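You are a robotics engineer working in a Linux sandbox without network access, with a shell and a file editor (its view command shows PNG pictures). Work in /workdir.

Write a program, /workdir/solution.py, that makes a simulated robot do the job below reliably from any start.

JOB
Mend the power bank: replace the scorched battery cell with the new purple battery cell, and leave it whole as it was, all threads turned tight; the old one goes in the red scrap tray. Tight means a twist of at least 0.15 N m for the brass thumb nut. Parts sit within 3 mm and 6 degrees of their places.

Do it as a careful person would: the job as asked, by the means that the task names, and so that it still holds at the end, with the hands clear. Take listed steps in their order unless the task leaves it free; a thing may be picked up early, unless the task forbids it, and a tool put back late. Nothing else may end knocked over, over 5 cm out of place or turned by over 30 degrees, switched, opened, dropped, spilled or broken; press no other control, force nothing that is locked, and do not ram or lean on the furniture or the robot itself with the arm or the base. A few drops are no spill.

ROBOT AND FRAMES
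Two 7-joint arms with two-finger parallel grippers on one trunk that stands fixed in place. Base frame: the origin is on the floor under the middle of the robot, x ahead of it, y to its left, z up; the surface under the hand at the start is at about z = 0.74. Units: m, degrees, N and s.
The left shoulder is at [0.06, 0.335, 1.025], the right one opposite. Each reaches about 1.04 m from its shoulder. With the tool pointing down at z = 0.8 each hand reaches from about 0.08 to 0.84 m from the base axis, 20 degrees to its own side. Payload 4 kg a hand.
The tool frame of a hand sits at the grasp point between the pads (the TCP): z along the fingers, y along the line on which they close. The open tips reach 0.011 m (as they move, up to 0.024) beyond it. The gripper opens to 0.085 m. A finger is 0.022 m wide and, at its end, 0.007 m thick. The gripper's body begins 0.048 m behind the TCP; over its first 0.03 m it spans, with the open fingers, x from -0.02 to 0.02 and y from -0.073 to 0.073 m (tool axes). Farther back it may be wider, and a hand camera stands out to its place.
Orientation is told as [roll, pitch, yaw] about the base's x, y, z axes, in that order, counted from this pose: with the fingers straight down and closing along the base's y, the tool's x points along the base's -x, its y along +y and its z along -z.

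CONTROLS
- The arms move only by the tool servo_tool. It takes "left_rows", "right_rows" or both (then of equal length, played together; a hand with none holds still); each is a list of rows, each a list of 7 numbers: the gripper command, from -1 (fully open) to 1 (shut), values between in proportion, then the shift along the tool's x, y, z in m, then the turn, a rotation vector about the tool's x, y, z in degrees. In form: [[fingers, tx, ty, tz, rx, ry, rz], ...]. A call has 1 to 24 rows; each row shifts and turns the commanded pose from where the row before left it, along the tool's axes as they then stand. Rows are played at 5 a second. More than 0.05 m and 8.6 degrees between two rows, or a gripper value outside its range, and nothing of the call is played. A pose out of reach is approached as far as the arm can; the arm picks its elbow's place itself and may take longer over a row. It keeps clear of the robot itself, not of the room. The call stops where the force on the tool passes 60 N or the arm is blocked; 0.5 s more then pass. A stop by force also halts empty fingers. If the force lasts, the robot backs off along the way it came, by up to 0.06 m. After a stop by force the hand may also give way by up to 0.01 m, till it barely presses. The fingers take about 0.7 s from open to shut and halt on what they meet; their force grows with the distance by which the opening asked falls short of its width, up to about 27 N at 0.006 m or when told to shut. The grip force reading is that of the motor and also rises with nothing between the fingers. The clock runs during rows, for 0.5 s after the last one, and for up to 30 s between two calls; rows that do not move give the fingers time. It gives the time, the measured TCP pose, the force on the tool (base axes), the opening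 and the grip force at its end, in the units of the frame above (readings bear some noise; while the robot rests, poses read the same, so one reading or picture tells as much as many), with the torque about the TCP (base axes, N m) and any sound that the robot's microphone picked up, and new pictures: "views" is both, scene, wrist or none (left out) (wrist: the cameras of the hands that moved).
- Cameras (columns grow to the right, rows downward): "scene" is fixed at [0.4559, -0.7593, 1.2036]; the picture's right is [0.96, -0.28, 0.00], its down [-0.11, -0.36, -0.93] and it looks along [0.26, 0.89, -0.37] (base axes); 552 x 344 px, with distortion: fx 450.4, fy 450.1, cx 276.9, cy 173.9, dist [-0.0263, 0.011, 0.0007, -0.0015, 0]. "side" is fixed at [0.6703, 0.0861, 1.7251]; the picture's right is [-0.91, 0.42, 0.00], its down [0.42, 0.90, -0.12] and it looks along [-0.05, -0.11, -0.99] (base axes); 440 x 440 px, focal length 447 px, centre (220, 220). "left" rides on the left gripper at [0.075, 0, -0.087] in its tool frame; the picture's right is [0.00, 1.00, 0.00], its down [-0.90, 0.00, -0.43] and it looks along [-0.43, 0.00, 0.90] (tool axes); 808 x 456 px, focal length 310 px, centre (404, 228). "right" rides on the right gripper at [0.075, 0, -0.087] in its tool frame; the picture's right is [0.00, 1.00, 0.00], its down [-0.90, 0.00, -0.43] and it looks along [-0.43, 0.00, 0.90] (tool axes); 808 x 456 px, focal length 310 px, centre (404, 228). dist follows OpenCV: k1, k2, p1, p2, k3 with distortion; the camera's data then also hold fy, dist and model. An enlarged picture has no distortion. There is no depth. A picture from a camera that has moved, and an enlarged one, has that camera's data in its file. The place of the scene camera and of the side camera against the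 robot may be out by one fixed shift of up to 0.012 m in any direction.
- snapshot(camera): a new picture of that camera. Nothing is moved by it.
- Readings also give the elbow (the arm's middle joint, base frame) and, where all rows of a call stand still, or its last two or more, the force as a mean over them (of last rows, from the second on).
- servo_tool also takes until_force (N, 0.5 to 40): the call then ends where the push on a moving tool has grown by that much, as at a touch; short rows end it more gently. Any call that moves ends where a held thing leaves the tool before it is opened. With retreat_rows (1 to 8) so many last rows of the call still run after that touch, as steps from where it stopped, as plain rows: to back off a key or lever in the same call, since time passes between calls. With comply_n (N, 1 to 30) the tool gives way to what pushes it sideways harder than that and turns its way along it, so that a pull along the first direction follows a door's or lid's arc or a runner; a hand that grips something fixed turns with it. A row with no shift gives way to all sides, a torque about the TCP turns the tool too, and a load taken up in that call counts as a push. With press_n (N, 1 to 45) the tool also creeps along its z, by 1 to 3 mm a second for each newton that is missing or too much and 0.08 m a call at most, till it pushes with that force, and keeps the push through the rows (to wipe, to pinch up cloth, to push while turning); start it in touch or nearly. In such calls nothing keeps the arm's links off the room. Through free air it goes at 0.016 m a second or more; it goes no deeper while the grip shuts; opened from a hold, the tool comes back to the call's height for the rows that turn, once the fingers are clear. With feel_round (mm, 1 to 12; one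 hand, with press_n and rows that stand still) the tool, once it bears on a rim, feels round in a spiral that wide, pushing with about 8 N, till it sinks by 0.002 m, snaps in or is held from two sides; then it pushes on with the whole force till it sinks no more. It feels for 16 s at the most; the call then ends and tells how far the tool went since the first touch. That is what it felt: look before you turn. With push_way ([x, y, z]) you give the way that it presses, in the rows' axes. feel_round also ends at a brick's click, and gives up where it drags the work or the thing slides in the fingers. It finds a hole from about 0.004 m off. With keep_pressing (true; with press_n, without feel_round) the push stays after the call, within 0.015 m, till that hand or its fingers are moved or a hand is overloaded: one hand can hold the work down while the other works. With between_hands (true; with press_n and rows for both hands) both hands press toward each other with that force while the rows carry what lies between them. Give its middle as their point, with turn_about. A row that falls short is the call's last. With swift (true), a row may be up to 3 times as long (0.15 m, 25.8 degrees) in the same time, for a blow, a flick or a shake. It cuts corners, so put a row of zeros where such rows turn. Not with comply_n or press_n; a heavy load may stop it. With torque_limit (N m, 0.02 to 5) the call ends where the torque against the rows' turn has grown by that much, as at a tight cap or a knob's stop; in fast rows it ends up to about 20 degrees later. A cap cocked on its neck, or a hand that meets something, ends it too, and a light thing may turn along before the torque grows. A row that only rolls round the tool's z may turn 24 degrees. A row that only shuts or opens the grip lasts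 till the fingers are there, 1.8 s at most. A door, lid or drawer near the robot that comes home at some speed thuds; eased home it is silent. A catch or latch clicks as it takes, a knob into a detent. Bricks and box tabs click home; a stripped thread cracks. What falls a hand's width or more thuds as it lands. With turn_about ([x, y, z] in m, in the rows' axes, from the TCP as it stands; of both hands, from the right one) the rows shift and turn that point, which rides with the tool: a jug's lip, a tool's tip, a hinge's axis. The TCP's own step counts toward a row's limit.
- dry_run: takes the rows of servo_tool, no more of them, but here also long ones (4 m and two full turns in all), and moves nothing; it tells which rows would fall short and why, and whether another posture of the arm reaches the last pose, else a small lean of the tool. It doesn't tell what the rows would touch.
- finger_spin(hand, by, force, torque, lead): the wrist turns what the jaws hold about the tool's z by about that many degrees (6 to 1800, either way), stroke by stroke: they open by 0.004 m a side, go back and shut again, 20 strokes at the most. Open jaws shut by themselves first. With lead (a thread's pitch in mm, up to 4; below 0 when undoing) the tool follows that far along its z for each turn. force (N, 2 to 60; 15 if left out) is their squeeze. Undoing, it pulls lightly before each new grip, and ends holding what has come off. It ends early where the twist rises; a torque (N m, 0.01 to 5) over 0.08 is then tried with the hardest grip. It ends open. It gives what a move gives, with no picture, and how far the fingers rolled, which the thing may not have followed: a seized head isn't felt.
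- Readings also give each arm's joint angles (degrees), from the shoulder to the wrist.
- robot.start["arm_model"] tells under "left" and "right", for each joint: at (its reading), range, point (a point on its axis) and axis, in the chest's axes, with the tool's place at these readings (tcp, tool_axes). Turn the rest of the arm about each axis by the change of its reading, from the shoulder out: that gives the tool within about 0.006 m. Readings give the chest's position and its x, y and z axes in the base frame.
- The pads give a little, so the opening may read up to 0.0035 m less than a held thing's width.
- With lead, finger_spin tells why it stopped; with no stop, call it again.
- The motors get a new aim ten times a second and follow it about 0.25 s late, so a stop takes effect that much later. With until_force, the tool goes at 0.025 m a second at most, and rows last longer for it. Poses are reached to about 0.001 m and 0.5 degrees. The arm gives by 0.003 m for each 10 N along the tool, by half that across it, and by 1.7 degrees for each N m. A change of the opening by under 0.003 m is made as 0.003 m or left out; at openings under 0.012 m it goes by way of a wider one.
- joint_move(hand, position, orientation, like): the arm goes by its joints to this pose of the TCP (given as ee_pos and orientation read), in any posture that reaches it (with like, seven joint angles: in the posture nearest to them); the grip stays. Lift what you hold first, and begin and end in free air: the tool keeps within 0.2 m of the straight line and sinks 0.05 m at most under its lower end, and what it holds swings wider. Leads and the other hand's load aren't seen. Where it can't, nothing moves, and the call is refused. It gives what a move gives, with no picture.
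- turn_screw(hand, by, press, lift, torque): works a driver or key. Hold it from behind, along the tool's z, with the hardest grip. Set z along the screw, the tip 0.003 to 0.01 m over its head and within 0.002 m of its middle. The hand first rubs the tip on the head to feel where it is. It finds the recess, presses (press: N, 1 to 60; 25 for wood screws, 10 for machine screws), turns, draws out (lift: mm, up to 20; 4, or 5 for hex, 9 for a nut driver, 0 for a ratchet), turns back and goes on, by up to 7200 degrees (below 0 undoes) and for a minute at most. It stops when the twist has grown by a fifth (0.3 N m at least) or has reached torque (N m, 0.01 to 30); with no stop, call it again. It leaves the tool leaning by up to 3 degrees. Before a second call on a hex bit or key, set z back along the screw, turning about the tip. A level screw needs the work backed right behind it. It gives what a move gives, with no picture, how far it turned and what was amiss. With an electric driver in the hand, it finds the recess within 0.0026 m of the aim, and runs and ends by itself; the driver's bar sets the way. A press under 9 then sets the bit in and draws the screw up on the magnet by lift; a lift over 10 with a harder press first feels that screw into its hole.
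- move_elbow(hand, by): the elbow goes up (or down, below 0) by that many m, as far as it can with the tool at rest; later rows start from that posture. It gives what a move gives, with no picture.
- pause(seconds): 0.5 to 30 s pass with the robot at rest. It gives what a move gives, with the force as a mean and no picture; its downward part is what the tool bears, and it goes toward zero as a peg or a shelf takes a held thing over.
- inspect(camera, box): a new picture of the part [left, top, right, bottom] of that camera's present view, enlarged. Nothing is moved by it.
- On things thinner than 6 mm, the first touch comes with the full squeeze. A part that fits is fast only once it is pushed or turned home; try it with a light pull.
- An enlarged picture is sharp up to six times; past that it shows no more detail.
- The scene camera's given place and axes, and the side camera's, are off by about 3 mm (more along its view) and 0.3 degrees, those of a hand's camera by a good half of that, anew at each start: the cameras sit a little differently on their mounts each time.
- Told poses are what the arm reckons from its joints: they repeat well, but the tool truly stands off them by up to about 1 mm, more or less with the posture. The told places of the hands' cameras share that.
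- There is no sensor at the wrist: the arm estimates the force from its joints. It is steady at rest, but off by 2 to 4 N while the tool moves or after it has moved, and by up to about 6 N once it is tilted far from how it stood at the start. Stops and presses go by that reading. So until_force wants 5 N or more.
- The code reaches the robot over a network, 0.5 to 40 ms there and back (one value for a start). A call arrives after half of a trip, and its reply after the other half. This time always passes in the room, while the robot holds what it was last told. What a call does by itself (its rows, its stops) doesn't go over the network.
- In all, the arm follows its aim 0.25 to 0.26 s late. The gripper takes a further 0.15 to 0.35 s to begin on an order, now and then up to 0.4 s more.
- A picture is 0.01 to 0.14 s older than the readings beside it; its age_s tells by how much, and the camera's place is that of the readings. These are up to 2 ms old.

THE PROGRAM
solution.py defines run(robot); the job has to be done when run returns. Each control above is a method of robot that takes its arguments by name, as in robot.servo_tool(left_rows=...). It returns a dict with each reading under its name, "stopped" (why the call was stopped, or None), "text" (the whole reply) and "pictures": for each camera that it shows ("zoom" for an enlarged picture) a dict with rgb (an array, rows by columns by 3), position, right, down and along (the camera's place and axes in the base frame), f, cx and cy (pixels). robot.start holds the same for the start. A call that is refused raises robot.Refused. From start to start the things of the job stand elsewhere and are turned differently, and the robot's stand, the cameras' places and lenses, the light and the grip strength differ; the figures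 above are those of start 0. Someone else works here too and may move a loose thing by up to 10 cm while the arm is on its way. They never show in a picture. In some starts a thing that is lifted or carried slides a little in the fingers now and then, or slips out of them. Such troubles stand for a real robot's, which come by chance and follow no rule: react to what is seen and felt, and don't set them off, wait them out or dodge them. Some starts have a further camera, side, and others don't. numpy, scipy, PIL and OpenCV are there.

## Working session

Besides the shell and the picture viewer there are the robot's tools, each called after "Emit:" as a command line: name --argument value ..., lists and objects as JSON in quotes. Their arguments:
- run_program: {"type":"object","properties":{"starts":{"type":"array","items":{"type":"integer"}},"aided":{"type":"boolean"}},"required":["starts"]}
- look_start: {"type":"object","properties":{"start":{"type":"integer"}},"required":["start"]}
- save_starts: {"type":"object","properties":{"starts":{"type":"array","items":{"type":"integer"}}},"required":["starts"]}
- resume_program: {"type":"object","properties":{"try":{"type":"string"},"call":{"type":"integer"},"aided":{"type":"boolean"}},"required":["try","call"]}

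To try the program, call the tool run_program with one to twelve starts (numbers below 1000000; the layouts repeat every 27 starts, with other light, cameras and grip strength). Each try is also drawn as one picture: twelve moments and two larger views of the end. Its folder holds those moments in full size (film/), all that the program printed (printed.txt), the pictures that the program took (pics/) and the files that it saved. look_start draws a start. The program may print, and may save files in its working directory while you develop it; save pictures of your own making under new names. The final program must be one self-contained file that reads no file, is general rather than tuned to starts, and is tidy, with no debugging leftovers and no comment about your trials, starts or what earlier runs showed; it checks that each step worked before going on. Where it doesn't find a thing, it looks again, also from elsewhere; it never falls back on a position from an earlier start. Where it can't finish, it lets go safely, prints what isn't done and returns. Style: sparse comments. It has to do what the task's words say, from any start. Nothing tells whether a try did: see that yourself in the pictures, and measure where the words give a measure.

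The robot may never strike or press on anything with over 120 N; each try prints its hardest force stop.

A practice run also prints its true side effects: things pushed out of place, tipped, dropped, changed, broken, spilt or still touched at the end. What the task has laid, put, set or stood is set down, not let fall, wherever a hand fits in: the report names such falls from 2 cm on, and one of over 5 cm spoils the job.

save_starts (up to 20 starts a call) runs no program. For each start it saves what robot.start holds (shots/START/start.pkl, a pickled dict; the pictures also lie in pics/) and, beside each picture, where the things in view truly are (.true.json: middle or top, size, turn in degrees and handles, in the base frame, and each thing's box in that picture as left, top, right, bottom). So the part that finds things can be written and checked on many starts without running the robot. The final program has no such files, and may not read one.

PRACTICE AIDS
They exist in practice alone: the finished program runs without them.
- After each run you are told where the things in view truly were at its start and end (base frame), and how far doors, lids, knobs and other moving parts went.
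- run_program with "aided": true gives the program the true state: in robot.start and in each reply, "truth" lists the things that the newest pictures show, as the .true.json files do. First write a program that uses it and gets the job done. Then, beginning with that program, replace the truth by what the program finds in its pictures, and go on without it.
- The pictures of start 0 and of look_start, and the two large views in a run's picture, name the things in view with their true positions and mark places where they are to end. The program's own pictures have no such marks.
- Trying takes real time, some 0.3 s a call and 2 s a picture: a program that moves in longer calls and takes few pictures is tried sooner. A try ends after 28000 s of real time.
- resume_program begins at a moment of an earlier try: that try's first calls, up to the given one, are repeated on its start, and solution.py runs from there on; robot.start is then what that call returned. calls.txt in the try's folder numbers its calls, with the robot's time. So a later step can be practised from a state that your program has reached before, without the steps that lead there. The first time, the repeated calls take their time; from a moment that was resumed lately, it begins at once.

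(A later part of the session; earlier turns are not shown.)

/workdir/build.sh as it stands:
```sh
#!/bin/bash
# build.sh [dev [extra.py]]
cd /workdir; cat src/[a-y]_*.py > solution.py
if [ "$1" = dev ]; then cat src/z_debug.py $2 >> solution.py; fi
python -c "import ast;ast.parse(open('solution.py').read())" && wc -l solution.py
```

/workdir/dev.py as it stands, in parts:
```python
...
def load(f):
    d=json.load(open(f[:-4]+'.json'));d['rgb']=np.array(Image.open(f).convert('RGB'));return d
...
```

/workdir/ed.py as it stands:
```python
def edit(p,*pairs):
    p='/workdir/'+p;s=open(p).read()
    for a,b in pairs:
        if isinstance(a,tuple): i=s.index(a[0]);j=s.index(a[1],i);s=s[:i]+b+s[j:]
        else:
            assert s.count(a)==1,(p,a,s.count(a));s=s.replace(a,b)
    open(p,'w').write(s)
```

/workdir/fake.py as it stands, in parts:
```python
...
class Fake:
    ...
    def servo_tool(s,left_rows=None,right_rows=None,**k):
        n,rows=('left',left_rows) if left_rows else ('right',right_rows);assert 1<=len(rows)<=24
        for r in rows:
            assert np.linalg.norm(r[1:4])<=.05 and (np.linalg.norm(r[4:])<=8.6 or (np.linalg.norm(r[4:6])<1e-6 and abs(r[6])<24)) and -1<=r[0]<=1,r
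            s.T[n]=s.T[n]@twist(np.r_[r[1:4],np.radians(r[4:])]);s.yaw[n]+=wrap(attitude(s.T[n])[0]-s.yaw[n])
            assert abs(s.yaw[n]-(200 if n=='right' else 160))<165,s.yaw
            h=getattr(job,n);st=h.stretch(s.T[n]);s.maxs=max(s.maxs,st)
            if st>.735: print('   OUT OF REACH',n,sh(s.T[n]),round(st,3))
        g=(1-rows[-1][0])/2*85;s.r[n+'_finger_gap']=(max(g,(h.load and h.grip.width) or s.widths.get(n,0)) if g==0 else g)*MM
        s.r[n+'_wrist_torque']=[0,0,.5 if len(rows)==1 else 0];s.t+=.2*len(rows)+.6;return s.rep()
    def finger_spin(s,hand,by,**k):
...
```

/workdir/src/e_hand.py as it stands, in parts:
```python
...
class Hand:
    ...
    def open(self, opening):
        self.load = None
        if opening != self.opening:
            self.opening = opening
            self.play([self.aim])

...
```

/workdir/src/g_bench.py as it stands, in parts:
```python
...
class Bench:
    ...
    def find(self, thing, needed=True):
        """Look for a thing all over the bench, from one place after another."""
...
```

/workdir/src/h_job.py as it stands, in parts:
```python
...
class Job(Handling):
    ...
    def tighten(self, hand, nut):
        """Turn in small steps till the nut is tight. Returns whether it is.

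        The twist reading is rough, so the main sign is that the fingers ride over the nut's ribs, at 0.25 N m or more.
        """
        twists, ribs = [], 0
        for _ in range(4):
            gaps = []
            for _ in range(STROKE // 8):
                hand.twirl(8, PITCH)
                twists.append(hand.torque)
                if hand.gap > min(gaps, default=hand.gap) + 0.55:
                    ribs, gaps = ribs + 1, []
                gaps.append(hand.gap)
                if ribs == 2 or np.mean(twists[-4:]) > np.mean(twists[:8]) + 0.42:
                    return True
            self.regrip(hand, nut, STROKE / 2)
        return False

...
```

```bash
cd /workdir && python - <<'EOF'
from ed import edit
edit('src/h_job.py',('if ribs == 2 or','if ribs == 3 or'),
("the fingers ride over the nut's ribs, at 0.25 N m or more.","the fingers ride over the nut's ribs, at 0.2 N m or more."))
EOF
./build.sh && python fake.py 3 14 2>&1 | cut -c1-150 | grep -E "layout|FAIL|OUT|time|Error|no grip"; sed -i 's/0,0,.5 if len(rows)==1 else 0\]/0,0,(s.t%40>20)*1.0 if len(rows)==1 else 0]/' fake.py;  python fake.py 3 2>&1 | cut -c1-150 | grep -E "layout|FAIL|OUT|time|Error|no grip"; cp -r src old/src_029; cp solution.py old/solution_029.py
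```

```text
1677 solution.py
layout 3
   FAIL screw a nut on tight the nut does not sit right
   time 847 pics 66 max stretch 0.727
layout 14
   FAIL screw a nut on tight the nut does not sit right
   time 844 pics 67 max stretch 0.658
layout 3
   FAIL screw a nut on tight the nut does not sit right
   time 976 pics 75 max stretch 0.727
```

```bash
cd /workdir && python - <<'EOF'
from ed import edit
edit('fake.py',("s.r[n+'_wrist_torque']=[0,0,(s.t%40>20)*1.0 if len(rows)==1 else 0]","s.n1=getattr(s,'n1',0)+1 if len(rows)==1 else 0;s.r[n+'_wrist_torque']=[0,0,.03*s.n1]"))
EOF
python fake.py 3 2>&1 | cut -c1-150 | grep -E "layout|FAIL|OUT|time|Error|no grip"; grep -c "DEV ONLY" solution.py
```

```text
layout 3
   time 855 pics 77 max stretch 0.727
0
```

Emit:
run_program --starts '[126,135,136,137,138,139,140,141,142,143,144,148]' --aided false

```text
start 126: the program ran to its end; ended at 1998 s after 724 calls; force stops 0; side effects: none; picture: runs/029_start126/film.png
truly, at the start (base frame, m): power bank cover middle [0.555, 0.06, 0.766], turned -90.0 degrees; purple battery cell middle [0.625, -0.067, 0.754], turned 33.0 degrees; brass thumb nut middle [0.555, 0.181, 0.79], turned -90.0 degrees; brass thumb nut middle [0.555, -0.061, 0.79], turned -90.0 degrees; red scrap tray inside top [0.637, 0.25, 0.749], turned -90.0 degrees; power bank middle [0.555, 0.06, 0.77], turned -90.0 degrees; cell cradle middle [0.625, -0.14, 0.75], turned -90.0 degrees; blue work mat middle [0.565, 0.06, 0.742], turned -90.0 degrees; red scrap tray middle [0.637, 0.25, 0.758], turned -90.0 degrees
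truly, at the end (base frame, m): power bank cover middle [0.545, 0.059, 0.766], turned -85.0 degrees; purple battery cell middle [0.545, 0.059, 0.758], turned -85.0 degrees; brass thumb nut middle [0.533, 0.179, 0.79], turned -51.0 degrees; brass thumb nut middle [0.556, -0.062, 0.79], turned 45.0 degrees; scorched battery cell middle [0.636, 0.248, 0.758], turned 120.0 degrees; red scrap tray inside top [0.637, 0.25, 0.749], turned -90.0 degrees; red scrap tray middle [0.637, 0.25, 0.758], turned -90.0 degrees; cell cradle middle [0.626, -0.14, 0.75], turned -90.0 degrees; power bank middle [0.545, 0.059, 0.77], turned -84.0 degrees; blue work mat middle [0.565, 0.06, 0.742], turned -90.0 degrees
Setback: the right hand does not reach its place
Setback: the nut does not come off
Setback: the nut slipped from the fingers
Setback: the nut slipped from the fingers
Setback: the nut does not go into its place
Done: the new cell is in, the bank is shut tight and the scorched cell lies in the tray.

start 135: the program ran to its end; ended at 1059 s after 576 calls; force stops 0; side effects: none; picture: runs/029_start135/film.png
truly, at the start (base frame, m): power bank cover middle [0.655, -0.04, 0.766], turned -90.0 degrees; purple battery cell middle [0.851, -0.23, 0.749], turned -125.0 degrees; brass thumb nut middle [0.655, 0.081, 0.79], turned -90.0 degrees; brass thumb nut middle [0.655, -0.161, 0.79], turned -90.0 degrees; red scrap tray inside top [0.737, 0.15, 0.749], turned -90.0 degrees; cell cradle middle [0.725, -0.24, 0.75], turned -90.0 degrees; power bank middle [0.655, -0.04, 0.77], turned -90.0 degrees; blue work mat middle [0.665, -0.04, 0.742], turned -90.0 degrees; red scrap tray middle [0.737, 0.15, 0.758], turned -90.0 degrees
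truly, at the end (base frame, m): power bank cover middle [0.655, -0.04, 0.766], turned -90.0 degrees; purple battery cell middle [0.655, -0.041, 0.758], turned -90.0 degrees; brass thumb nut middle [0.655, 0.08, 0.79], turned 143.0 degrees; brass thumb nut middle [0.655, -0.162, 0.79], turned -139.0 degrees; scorched battery cell middle [0.738, 0.149, 0.758], turned -90.0 degrees; red scrap tray inside top [0.737, 0.15, 0.749], turned -90.0 degrees; cell cradle middle [0.725, -0.24, 0.75], turned -90.0 degrees
truly, parts that move: brown carton right bottom flap turns from 90 (shut) to 0 (open) degrees: -0 at the start, -0 to -0 on the way, -0 at the end; brown carton back bottom flap turns from 90 (shut) to 0 (open) degrees: 0 at the start, 0 to 0 on the way, 0 at the end
Done: the new cell is in, the bank is shut tight and the scorched cell lies in the tray.

start 136: the program ran to its end; ended at 1042 s after 553 calls; force stops 0; side effects: none; picture: runs/029_start136/film.png
truly, at the start (base frame, m): power bank cover middle [0.705, 0.06, 0.766], turned -90.0 degrees; purple battery cell middle [0.834, -0.025, 0.754], turned 144.0 degrees; brass thumb nut middle [0.705, 0.181, 0.79], turned -90.0 degrees; brass thumb nut middle [0.705, -0.061, 0.79], turned -90.0 degrees; red scrap tray inside top [0.725, 0.275, 0.749], turned -77.0 degrees; cell cradle middle [0.775, -0.14, 0.75], turned -90.0 degrees; power bank middle [0.705, 0.06, 0.77], turned -90.0 degrees; blue work mat middle [0.715, 0.06, 0.742], turned -90.0 degrees; red scrap tray middle [0.725, 0.275, 0.758], turned -77.0 degrees
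truly, at the end (base frame, m): power bank cover middle [0.704, 0.061, 0.766], turned -90.0 degrees; purple battery cell middle [0.704, 0.061, 0.758], turned -90.0 degrees; brass thumb nut middle [0.704, 0.182, 0.79], turned 18.0 degrees; brass thumb nut middle [0.704, -0.06, 0.79], turned -151.0 degrees; scorched battery cell middle [0.728, 0.275, 0.758], turned 132.0 degrees; red scrap tray inside top [0.725, 0.275, 0.749], turned -77.0 degrees; red scrap tray middle [0.725, 0.275, 0.758], turned -77.0 degrees
Done: the new cell is in, the bank is shut tight and the scorched cell lies in the tray.

start 137: the program ran to its end; ended at 1077 s after 591 calls; force stops 0; side effects: none; picture: runs/029_start137/film.png
truly, at the start (base frame, m): power bank cover middle [0.605, 0.11, 0.766], turned -90.0 degrees; purple battery cell middle [0.68, 0.021, 0.754], turned 147.0 degrees; brass thumb nut middle [0.605, 0.231, 0.79], turned -90.0 degrees; brass thumb nut middle [0.605, -0.011, 0.79], turned -90.0 degrees; red scrap tray inside top [0.703, 0.202, 0.749], turned 68.0 degrees; cell cradle middle [0.675, -0.09, 0.75], turned -90.0 degrees; power bank middle [0.605, 0.11, 0.77], turned -90.0 degrees; blue work mat middle [0.615, 0.11, 0.742], turned -90.0 degrees; red scrap tray middle [0.703, 0.202, 0.758], turned 68.0 degrees
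truly, at the end (base frame, m): power bank cover middle [0.597, 0.109, 0.766], turned -91.0 degrees; purple battery cell middle [0.597, 0.11, 0.758], turned -91.0 degrees; brass thumb nut middle [0.598, 0.231, 0.79], turned 48.0 degrees; brass thumb nut middle [0.595, -0.011, 0.79], turned -142.0 degrees; scorched battery cell middle [0.702, 0.201, 0.758], turned -142.0 degrees; red scrap tray inside top [0.703, 0.202, 0.749], turned 68.0 degrees; power bank middle [0.597, 0.11, 0.77], turned -91.0 degrees; red scrap tray middle [0.703, 0.202, 0.758], turned 68.0 degrees; blue work mat middle [0.615, 0.11, 0.742], turned -90.0 degrees
Setback: the board slipped from the fingers
Setback: the new cell is not where it was
Setback: the bank is not where it was
Setback: the cover slipped from the fingers
Done: the new cell is in, the bank is shut tight and the scorched cell lies in the tray.

start 138: the program ran to its end; ended at 1104 s after 597 calls; force stops 0; side effects: none; picture: runs/029_start138/film.png
truly, at the start (base frame, m): power bank cover middle [0.655, 0.06, 0.766], turned -90.0 degrees; purple battery cell middle [0.649, -0.165, 0.754], turned -12.0 degrees; brass thumb nut middle [0.655, 0.181, 0.79], turned -90.0 degrees; brass thumb nut middle [0.655, -0.061, 0.79], turned -90.0 degrees; red scrap tray inside top [0.642, 0.269, 0.749], turned 179.0 degrees; power bank middle [0.655, 0.06, 0.77], turned -90.0 degrees; red scrap tray middle [0.642, 0.269, 0.758], turned 179.0 degrees; cell cradle middle [0.725, -0.14, 0.75], turned -90.0 degrees; blue work mat middle [0.665, 0.06, 0.742], turned -90.0 degrees
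truly, at the end (base frame, m): power bank cover middle [0.656, 0.06, 0.766], turned -90.0 degrees; purple battery cell middle [0.656, 0.059, 0.758], turned -90.0 degrees; brass thumb nut middle [0.655, 0.18, 0.79], turned 36.0 degrees; brass thumb nut middle [0.656, -0.062, 0.79], turned -162.0 degrees; scorched battery cell middle [0.64, 0.271, 0.758], turned 179.0 degrees; red scrap tray inside top [0.642, 0.269, 0.749], turned 179.0 degrees; red scrap tray middle [0.642, 0.269, 0.758], turned 179.0 degrees
Setback: something is in the fingers' way at the new cell
Done: the new cell is in, the bank is shut tight and the scorched cell lies in the tray.

start 139: the program ran to its end; ended at 1083 s after 606 calls; force stops 0; side effects: none; picture: runs/029_start139/film.png
truly, at the start (base frame, m): power bank cover middle [0.655, -0.04, 0.766], turned -90.0 degrees; purple battery cell middle [0.786, -0.152, 0.754], turned 77.0 degrees; brass thumb nut middle [0.655, 0.081, 0.79], turned -90.0 degrees; brass thumb nut middle [0.655, -0.161, 0.79], turned -90.0 degrees; red scrap tray inside top [0.737, 0.15, 0.749], turned -90.0 degrees; power bank middle [0.655, -0.04, 0.77], turned -90.0 degrees; blue work mat middle [0.665, -0.04, 0.742], turned -90.0 degrees; cell cradle middle [0.725, -0.24, 0.75], turned -90.0 degrees; red scrap tray middle [0.737, 0.15, 0.758], turned -90.0 degrees
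truly, at the end (base frame, m): power bank cover middle [0.656, -0.039, 0.766], turned -89.0 degrees; purple battery cell middle [0.656, -0.04, 0.758], turned -90.0 degrees; brass thumb nut middle [0.655, 0.081, 0.79], turned 107.0 degrees; brass thumb nut middle [0.657, -0.161, 0.79], turned -147.0 degrees; scorched battery cell middle [0.736, 0.148, 0.758], turned -90.0 degrees; red scrap tray inside top [0.737, 0.15, 0.749], turned -90.0 degrees; cell cradle middle [0.725, -0.24, 0.75], turned -90.0 degrees
Setback: the bank is not where it was
Setback: the bank is not where it was
Setback: the bank is not where it was
Setback: the bank is not where it was
Done: the new cell is in, the bank is shut tight and the scorched cell lies in the tray.

start 140: the program ran to its end; ended at 1026 s after 550 calls; force stops 0; side effects: none; picture: runs/029_start140/film.png
truly, at the start (base frame, m): power bank cover middle [0.655, 0.01, 0.766], turned -90.0 degrees; purple battery cell middle [0.653, -0.22, 0.754], turned -97.0 degrees; brass thumb nut middle [0.655, 0.131, 0.79], turned -90.0 degrees; brass thumb nut middle [0.655, -0.111, 0.79], turned -90.0 degrees; red scrap tray inside top [0.737, 0.2, 0.749], turned -90.0 degrees; cell cradle middle [0.725, -0.19, 0.75], turned -90.0 degrees; power bank middle [0.655, 0.01, 0.77], turned -90.0 degrees; blue work mat middle [0.665, 0.01, 0.742], turned -90.0 degrees; red scrap tray middle [0.737, 0.2, 0.758], turned -90.0 degrees
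truly, at the end (base frame, m): power bank cover middle [0.654, 0.01, 0.766], turned -91.0 degrees; purple battery cell middle [0.654, 0.01, 0.758], turned -91.0 degrees; brass thumb nut middle [0.655, 0.131, 0.79], turned 134.0 degrees; brass thumb nut middle [0.652, -0.111, 0.79], turned -141.0 degrees; scorched battery cell middle [0.736, 0.202, 0.758], turned 120.0 degrees; red scrap tray inside top [0.737, 0.2, 0.749], turned -90.0 degrees; cell cradle middle [0.725, -0.19, 0.75], turned -90.0 degrees; red scrap tray middle [0.737, 0.2, 0.758], turned -90.0 degrees
Done: the new cell is in, the bank is shut tight and the scorched cell lies in the tray.

start 141: the program ran to its end; ended at 1012 s after 565 calls; force stops 0; side effects: none; picture: runs/029_start141/film.png
truly, at the start (base frame, m): power bank cover middle [0.605, 0.06, 0.766], turned -90.0 degrees; purple battery cell middle [0.612, -0.142, 0.754], turned -92.0 degrees; brass thumb nut middle [0.605, 0.181, 0.79], turned -90.0 degrees; brass thumb nut middle [0.605, -0.061, 0.79], turned -90.0 degrees; red scrap tray inside top [0.711, 0.136, 0.749], turned 156.0 degrees; cell cradle middle [0.675, -0.14, 0.75], turned -90.0 degrees; power bank middle [0.605, 0.06, 0.77], turned -90.0 degrees; blue work mat middle [0.615, 0.06, 0.742], turned -90.0 degrees; red scrap tray middle [0.711, 0.136, 0.758], turned 156.0 degrees
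truly, at the end (base frame, m): power bank cover middle [0.604, 0.059, 0.766], turned -90.0 degrees; purple battery cell middle [0.605, 0.06, 0.758], turned -90.0 degrees; brass thumb nut middle [0.604, 0.181, 0.79], turned -80.0 degrees; brass thumb nut middle [0.605, -0.061, 0.79], turned -155.0 degrees; scorched battery cell middle [0.708, 0.135, 0.758], turned -174.0 degrees; red scrap tray inside top [0.711, 0.136, 0.749], turned 156.0 degrees; cell cradle middle [0.675, -0.14, 0.75], turned -90.0 degrees; power bank middle [0.605, 0.06, 0.77], turned -90.0 degrees; red scrap tray middle [0.711, 0.136, 0.758], turned 156.0 degrees
Setback: the new cell slipped from the fingers
Done: the new cell is in, the bank is shut tight and the scorched cell lies in the tray.

start 142: the program ran to its end; ended at 337 s after 155 calls; force stops 0; side effects: pb base was pushed out of place; picture: runs/029_start142/film.png
truly, at the start (base frame, m): power bank cover middle [0.605, -0.04, 0.766], turned -90.0 degrees; purple battery cell middle [0.592, -0.199, 0.754], turned 7.0 degrees; brass thumb nut middle [0.605, 0.081, 0.79], turned -90.0 degrees; brass thumb nut middle [0.605, -0.161, 0.79], turned -90.0 degrees; red scrap tray inside top [0.709, 0.073, 0.749], turned -61.0 degrees; cell cradle middle [0.675, -0.24, 0.75], turned -90.0 degrees; power bank middle [0.605, -0.04, 0.77], turned -90.0 degrees; blue work mat middle [0.615, -0.04, 0.742], turned -90.0 degrees; red scrap tray middle [0.709, 0.073, 0.758], turned -61.0 degrees
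truly, at the end (base frame, m): power bank cover middle [0.585, 0.064, 0.766], turned -121.0 degrees; purple battery cell middle [0.592, -0.199, 0.754], turned 7.0 degrees; brass thumb nut middle [0.648, 0.167, 0.79], turned -102.0 degrees; brass thumb nut middle [0.628, -0.105, 0.751], turned -57.0 degrees; red scrap tray inside top [0.709, 0.073, 0.749], turned -61.0 degrees; cell cradle middle [0.675, -0.24, 0.75], turned -90.0 degrees; power bank middle [0.585, 0.064, 0.77], turned -121.0 degrees
Setback: the nut slipped from the fingers
Setback: something is in the way of the nut
Setback: something is in the way of the nut
Setback: something is in the way of the nut
Setback: something is in the way of the nut
Setback: something is in the way of the nut
Stopped: too many setbacks. Not done: take a nut off; take a nut off; take the cover off; take the board off; take the retainer off; find the scorched cell; put the scorched cell in the tray; put the new cell in; put the retainer back; put the board back; put the cover back; screw a nut on tight; screw a nut on tight

start 143: the program ran to its end; ended at 983 s after 550 calls; force stops 0; side effects: none; picture: runs/029_start143/film.png
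truly, at the start (base frame, m): power bank cover middle [0.555, -0.09, 0.766], turned -90.0 degrees; purple battery cell middle [0.672, -0.317, 0.754], turned -100.0 degrees; brass thumb nut middle [0.555, 0.031, 0.79], turned -90.0 degrees; brass thumb nut middle [0.555, -0.211, 0.79], turned -90.0 degrees; red scrap tray inside top [0.577, 0.117, 0.749], turned -164.0 degrees; cell cradle middle [0.625, -0.29, 0.75], turned -90.0 degrees; red scrap tray middle [0.577, 0.117, 0.758], turned -164.0 degrees; power bank middle [0.555, -0.09, 0.77], turned -90.0 degrees; blue work mat middle [0.565, -0.09, 0.742], turned -90.0 degrees
truly, at the end (base frame, m): power bank cover middle [0.556, -0.092, 0.766], turned -90.0 degrees; purple battery cell middle [0.556, -0.091, 0.758], turned -91.0 degrees; brass thumb nut middle [0.557, 0.03, 0.79], turned 129.0 degrees; brass thumb nut middle [0.555, -0.212, 0.79], turned 37.0 degrees; scorched battery cell middle [0.576, 0.116, 0.758], turned 166.0 degrees; red scrap tray inside top [0.578, 0.117, 0.749], turned -164.0 degrees; cell cradle middle [0.626, -0.29, 0.75], turned -90.0 degrees; red scrap tray middle [0.578, 0.117, 0.758], turned -164.0 degrees; power bank middle [0.556, -0.091, 0.77], turned -90.0 degrees; blue work mat middle [0.566, -0.09, 0.742], turned -90.0 degrees
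Done: the new cell is in, the bank is shut tight and the scorched cell lies in the tray.

start 144: the program ran to its end; ended at 1493 s after 731 calls; force stops 0; side effects: none; picture: runs/029_start144/film.png
truly, at the start (base frame, m): power bank cover middle [0.605, 0.11, 0.766], turned -90.0 degrees; purple battery cell middle [0.736, -0.033, 0.754], turned -85.0 degrees; brass thumb nut middle [0.605, 0.231, 0.79], turned -90.0 degrees; brass thumb nut middle [0.605, -0.011, 0.79], turned -90.0 degrees; red scrap tray inside top [0.687, 0.3, 0.749], turned -90.0 degrees; power bank middle [0.605, 0.11, 0.77], turned -90.0 degrees; red scrap tray middle [0.687, 0.3, 0.758], turned -90.0 degrees; cell cradle middle [0.675, -0.09, 0.75], turned -90.0 degrees; blue work mat middle [0.615, 0.11, 0.742], turned -90.0 degrees
truly, at the end (base frame, m): power bank cover middle [0.605, 0.11, 0.766], turned -89.0 degrees; purple battery cell middle [0.604, 0.111, 0.758], turned -90.0 degrees; brass thumb nut middle [0.603, 0.232, 0.79], turned -41.0 degrees; brass thumb nut middle [0.606, -0.01, 0.79], turned -156.0 degrees; scorched battery cell middle [0.686, 0.299, 0.758], turned -120.0 degrees; red scrap tray inside top [0.688, 0.3, 0.749], turned -90.0 degrees; red scrap tray middle [0.688, 0.3, 0.758], turned -90.0 degrees; power bank middle [0.604, 0.111, 0.77], turned -89.0 degrees; blue work mat middle [0.616, 0.11, 0.742], turned -90.0 degrees
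Setback: the nut does not sit right
Done: the new cell is in, the bank is shut tight and the scorched cell lies in the tray.

start 148: the program ran to its end; ended at 1103 s after 602 calls; force stops 0; side effects: none; picture: runs/029_start148/film.png
truly, at the start (base frame, m): power bank cover middle [0.655, 0.11, 0.766], turned -90.0 degrees; purple battery cell middle [0.934, 0.031, 0.749], turned 95.0 degrees; brass thumb nut middle [0.655, 0.231, 0.79], turned -90.0 degrees; brass thumb nut middle [0.655, -0.011, 0.79], turned -90.0 degrees; red scrap tray inside top [0.696, 0.317, 0.749], turned -5.0 degrees; cell cradle middle [0.725, -0.09, 0.75], turned -90.0 degrees; red scrap tray middle [0.696, 0.317, 0.758], turned -5.0 degrees; power bank middle [0.655, 0.11, 0.77], turned -90.0 degrees; blue work mat middle [0.665, 0.11, 0.742], turned -90.0 degrees
truly, at the end (base frame, m): power bank cover middle [0.655, 0.112, 0.766], turned -91.0 degrees; purple battery cell middle [0.654, 0.111, 0.758], turned -91.0 degrees; brass thumb nut middle [0.656, 0.232, 0.79], turned 104.0 degrees; brass thumb nut middle [0.653, -0.01, 0.79], turned -150.0 degrees; scorched battery cell middle [0.699, 0.319, 0.758], turned 175.0 degrees; red scrap tray inside top [0.697, 0.317, 0.749], turned -5.0 degrees; red scrap tray middle [0.697, 0.317, 0.758], turned -5.0 degrees; power bank middle [0.654, 0.111, 0.77], turned -91.0 degrees; blue work mat middle [0.666, 0.11, 0.742], turned -90.0 degrees
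Done: the new cell is in, the bank is shut tight and the scorched cell lies in the tray.
```

```bash
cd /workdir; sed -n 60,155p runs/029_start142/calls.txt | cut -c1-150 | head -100
```

```text
60 158.9 s servo_tool
61 160.5 s servo_tool
62 165.3 s servo_tool
63 166.6 s servo_tool
64 171.5 s servo_tool
65 172.6 s servo_tool
66 177.5 s servo_tool
67 178.8 s servo_tool
68 183.6 s servo_tool
69 184.7 s servo_tool
70 187.0 s servo_tool
71 188.3 s servo_tool
72 213.8 s finger_spin
73 216.3 s servo_tool
74 217.4 s servo_tool
75 218.8 s servo_tool
76 222.2 s servo_tool
77 227.6 s servo_tool
78 228.8 s servo_tool
79 230.0 s servo_tool
80 231.3 s servo_tool
81 233.0 s servo_tool
82 234.6 s servo_tool
83 234.6 s snapshot
84 235.9 s servo_tool
85 235.9 s snapshot
86 238.9 s servo_tool
87 241.4 s servo_tool
88 242.8 s servo_tool
89 242.8 s snapshot
90 243.0 s inspect
91 246.3 s servo_tool
92 249.2 s servo_tool
93 249.2 s snapshot
94 252.5 s servo_tool
95 255.6 s servo_tool
96 255.6 s snapshot
97 255.8 s inspect
98 259.6 s servo_tool
99 262.9 s servo_tool
100 262.9 s snapshot
101 265.4 s servo_tool
102 265.5 s snapshot
103 265.6 s inspect
104 266.1 s inspect
105 266.5 s inspect
106 268.5 s servo_tool
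107 268.6 s snapshot
108 271.1 s servo_tool
109 274.0 s servo_tool
110 274.1 s snapshot
111 275.9 s servo_tool
112 276.0 s snapshot
113 276.1 s inspect
114 279.3 s servo_tool
115 279.3 s snapshot
116 281.5 s servo_tool
117 281.5 s snapshot
118 281.7 s inspect
119 285.8 s servo_tool
120 289.1 s servo_tool
121 289.1 s snapshot
122 289.2 s inspect
123 291.9 s servo_tool
124 291.9 s snapshot
125 294.9 s servo_tool
126 298.0 s servo_tool
127 298.0 s snapshot
128 298.2 s inspect
129 298.8 s inspect
130 300.8 s servo_tool
131 302.4 s servo_tool
132 302.4 s inspect
133 304.4 s servo_tool
134 305.3 s servo_tool
135 306.2 s servo_tool
136 307.1 s servo_tool
137 309.2 s servo_tool
138 310.4 s servo_tool
139 311.6 s servo_tool
140 314.0 s servo_tool
141 315.1 s servo_tool
142 317.1 s servo_tool
143 318.1 s servo_tool
144 320.0 s servo_tool
145 321.0 s servo_tool
146 323.2 s servo_tool
147 324.2 s servo_tool
148 326.2 s servo_tool
149 327.2 s servo_tool
150 329.1 s servo_tool
151 330.1 s servo_tool
152 331.1 s servo_tool
153 332.4 s servo_tool
154 334.5 s servo_tool
155 337.1 s servo_tool
```

View /workdir/runs/029_start142/film.png

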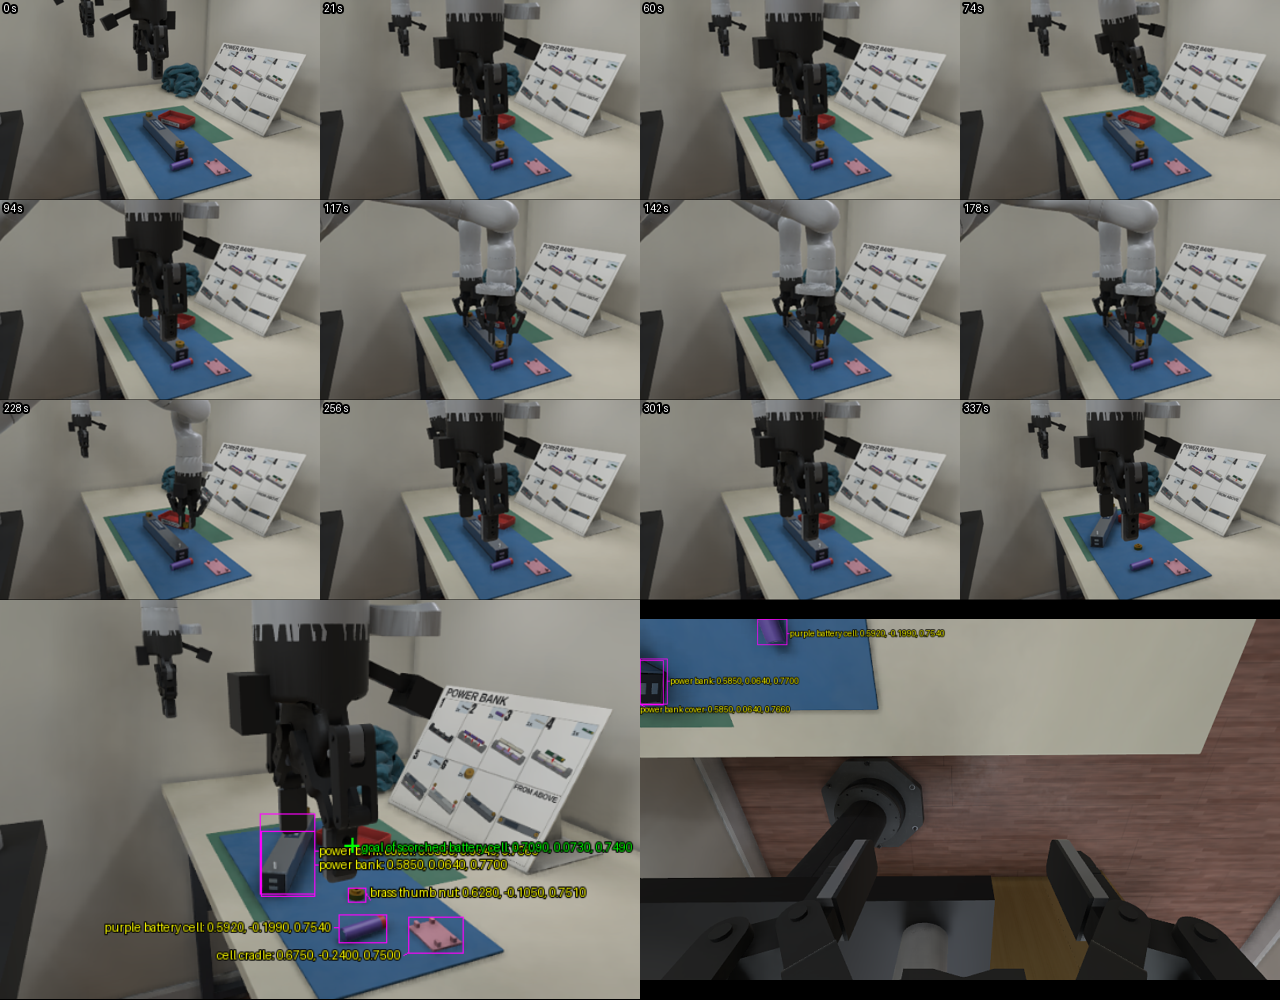

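```bash
cd /workdir && ls runs/029_start142/pics/*.png | sed 's/.*\///' | tr '\n' ' '; cat mont.py; P=runs/029_start142/pics; python mont.py /tmp/m.png 3 600 $P/083_*.png $P/085_*.png $P/090_*.png $P/093_*.png $P/128_*.png $P/132_*.png
```

```text
000_left.png 000_right.png 000_scene.png 000_side.png 006_zoom.png 010_zoom.png 014_left.png 018_right.png 022_left.png 023_zoom.png 027_right.png 030_right.png 031_zoom.png 033_right.png 036_right.png 037_zoom.png 042_left.png 051_zoom.png 106_right.png 108_right.png 113_left.png 114_zoom.png 117_right.png 121_left.png 122_zoom.png 125_right.png 127_right.png 128_zoom.png 129_zoom.png 130_zoom.png 132_right.png 136_left.png 138_left.png 139_zoom.png 141_left.png 143_left.png 144_zoom.png 148_right.png 149_zoom.png 151_right.png 154_left.png 155_zoom.png 156_zoom.png 160_zoom.png import sys,glob
from PIL import Image, ImageDraw
# usage: mont.py out cols width files...
out,cols,w=sys.argv[1],int(sys.argv[2]),int(sys.argv[3]); fs=sys.argv[4:]
ims=[Image.open(f).convert('RGB') for f in fs]
import os
if os.environ.get('ROT'): ims=[i.rotate(180) for i in ims]
ims=[i.resize((w,int(i.size[1]*w/i.size[0])),Image.LANCZOS) for i in ims]
h=max(i.size[1] for i in ims)
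M=Image.new('RGB',(w*cols,h*((len(ims)+cols-1)//cols)))
for k,(i,f) in enumerate(zip(ims,fs)):
    ImageDraw.Draw(i).text((3,3),f.split('/')[-1] if len(set(x.rsplit('/',1)[0] for x in fs))==1 else f[-36:],fill=(255,255,0))
    M.paste(i,((k%cols)*w,(k//cols)*h))
M.save(out)Traceback (most recent call last):
  File "/workdir/mont.py", line 5, in <module>
    ims=[Image.open(f).convert('RGB') for f in fs]
         ~~~~~~~~~~^^^
    fp = builtins.open(filename, "rb")
FileNotFoundError: [Errno 2] No such file or directory: 'runs/029_start142/pics/083_*.png'
```

View /tmp/m.png

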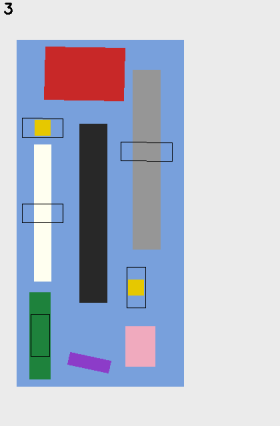

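```bash
cd /workdir && P=runs/029_start142/pics; python mont.py /tmp/m.png 3 600 $P/106_*.png $P/108_*.png $P/114_*.png $P/128_*.png $P/155_*.png $P/160_*.png
```

```text
(no output)
```

View /tmp/m.png

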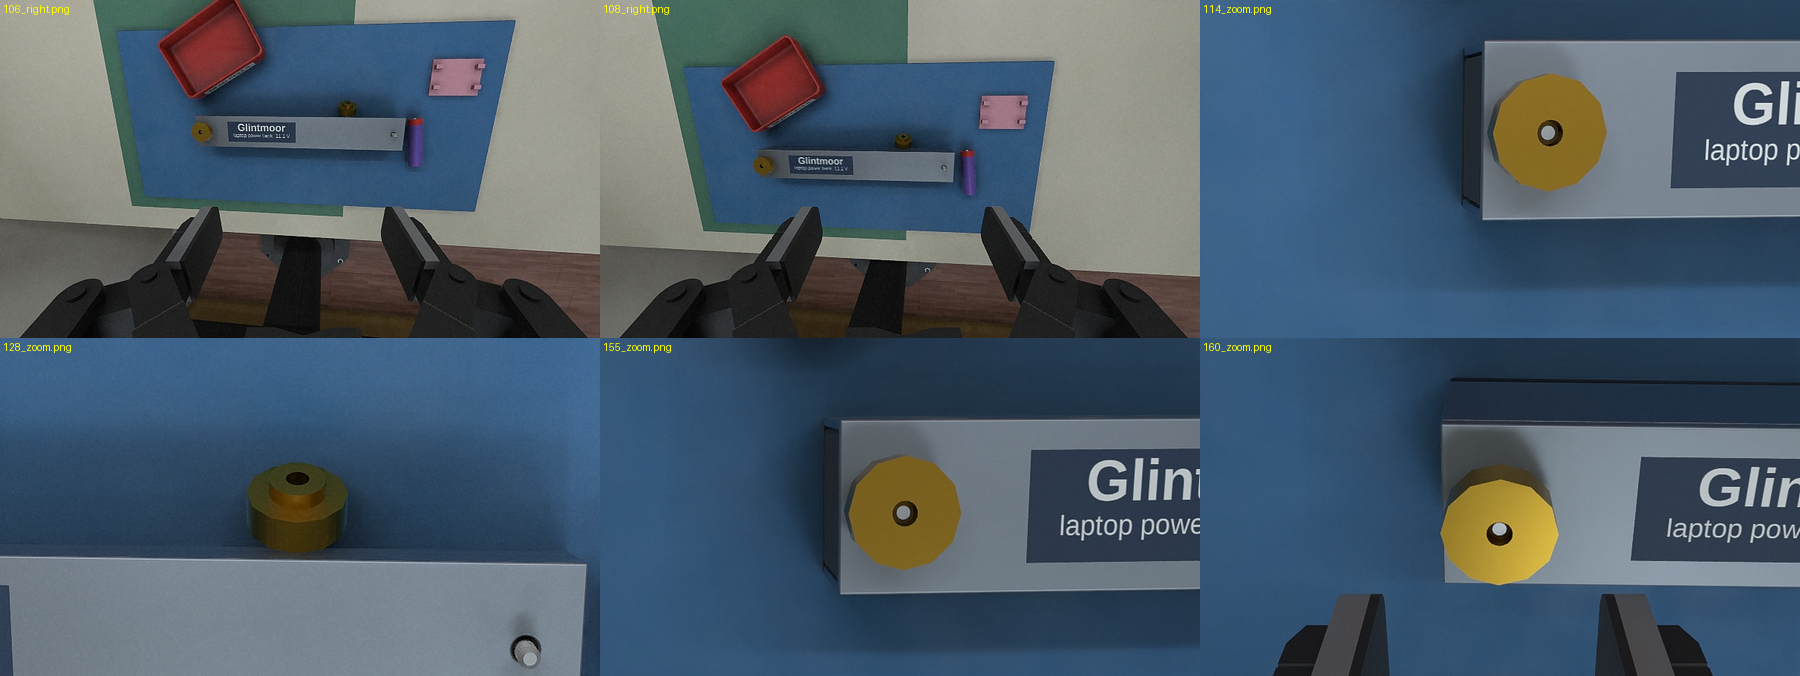

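```bash
cd /workdir
python - <<'EOF'
import json,glob
t=json.load(open(glob.glob('/workdir/shots/0/pics/*scene*.true.json')[0]))['things'][0];print(t)
import re
for s in (126,139,144,138,137):
    L=[l.split() for l in open(f'/workdir/runs/029_start{s}/calls.txt') if l[0].isdigit()]
    print(s,[(l[0],l[1]) for l in L if l[3] in('finger_spin',)])
EOF
ls runs/029_start139/pics/*.png | sed 's/.*\///; s/.png//' | tr '\n' ' ' | cut -c1-1400
```

```text
{'name': 'power bank cover', 'centre': [0.655, -0.04, 0.766], 'size': [0.268, 0.04, 0.035], 'yaw': -90.0, 'tilt': 0, 'foot_top_z': [0.749, 0.784], 'box': [243, 205, 303, 297]}
126 [('74', '199.8'), ('132', '335.6'), ('470', '892.3'), ('471', '930.9'), ('472', '1012.8'), ('473', '1083.1'), ('474', '1123.1'), ('499', '1199.3'), ('500', '1265.5'), ('501', '1333.7'), ('502', '1404.3'), ('535', '1491.0'), ('536', '1528.5'), ('537', '1594.7'), ('538', '1663.2'), ('539', '1742.0')]
139 [('74', '219.0'), ('135', '379.6')]
144 [('72', '219.8'), ('134', '375.5'), ('591', '1127.3'), ('592', '1198.5'), ('593', '1269.2'), ('594', '1288.5')]
138 [('72', '219.5'), ('133', '378.0')]
137 [('71', '206.8'), ('128', '339.9')]
000_left 000_right 000_scene 000_side 006_zoom 010_zoom 014_left 018_right 022_left 023_zoom 027_right 030_right 031_zoom 033_right 036_right 037_zoom 042_left 051_zoom 108_zoom 113_right 121_zoom 177_zoom 182_right 194_right 197_right 198_zoom 212_zoom 215_right 216_zoom 228_right 229_zoom 232_right 235_right 245_left 246_zoom 260_left 265_zoom 269_zoom 282_zoom 285_right 286_zoom 290_zoom 300_right 301_zoom 313_right 314_zoom 318_left 319_zoom 321_left 322_zoom 330_left 331_zoom 339_left 340_zoom 344_right 345_zoom 349_right 353_right 354_zoom 358_right 361_right 362_zoom 366_right 369_right 370_zoom 374_right 377_right 378_zoom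 380_zoom 390_right 391_zoom 400_right 401_zoom 404_right 405_zoom 407_right 414_right 415_zoom 425_right 426_zoom 429_right 430_zoom 432_zoom 440_right 441_zoom 452_left 459_zoom 518_right 519_zoom 526_left 527_zoom 529_zoom 538_left 539_zoom 551_right 559_zoom 652_left 653_zoom 
```

```bash
cd /workdir && ls && cat build.sh && wc -l src/*.py
```

```text
bb.py
build.sh
dev.py
dev_old.py
e1.py
e2.py
e3.py
ed.py
f.sh
fake.py
lg.sh
lib0.py
lib1.py
m1.py
m2.py
m3.py
m4.py
m5.py
m6.py
m7.py
m8.py
m9.py
mont.py
mounts.pkl
old
pics
refit_all.py
runs
rv.py
shots
sm.sh
solution.py
src
st.py
start0
stop1.py
summ.py
t1.py
tw.py
v1.py
v2.py
#!/bin/bash
# build.sh [dev [extra.py]]
cd /workdir; cat src/[a-y]_*.py > solution.py
if [ "$1" = dev ]; then cat src/z_debug.py $2 >> solution.py; fi
python -c "import ast;ast.parse(open('solution.py').read())" && wc -l solution.py
  102 src/a_geom.py
  120 src/b_shape.py
  174 src/c_parts.py
  197 src/d_view.py
  194 src/e_hand.py
  102 src/f_things.py
  271 src/g_bench.py
  517 src/h_job.py
   95 src/z_debug.py
 1772 total
```

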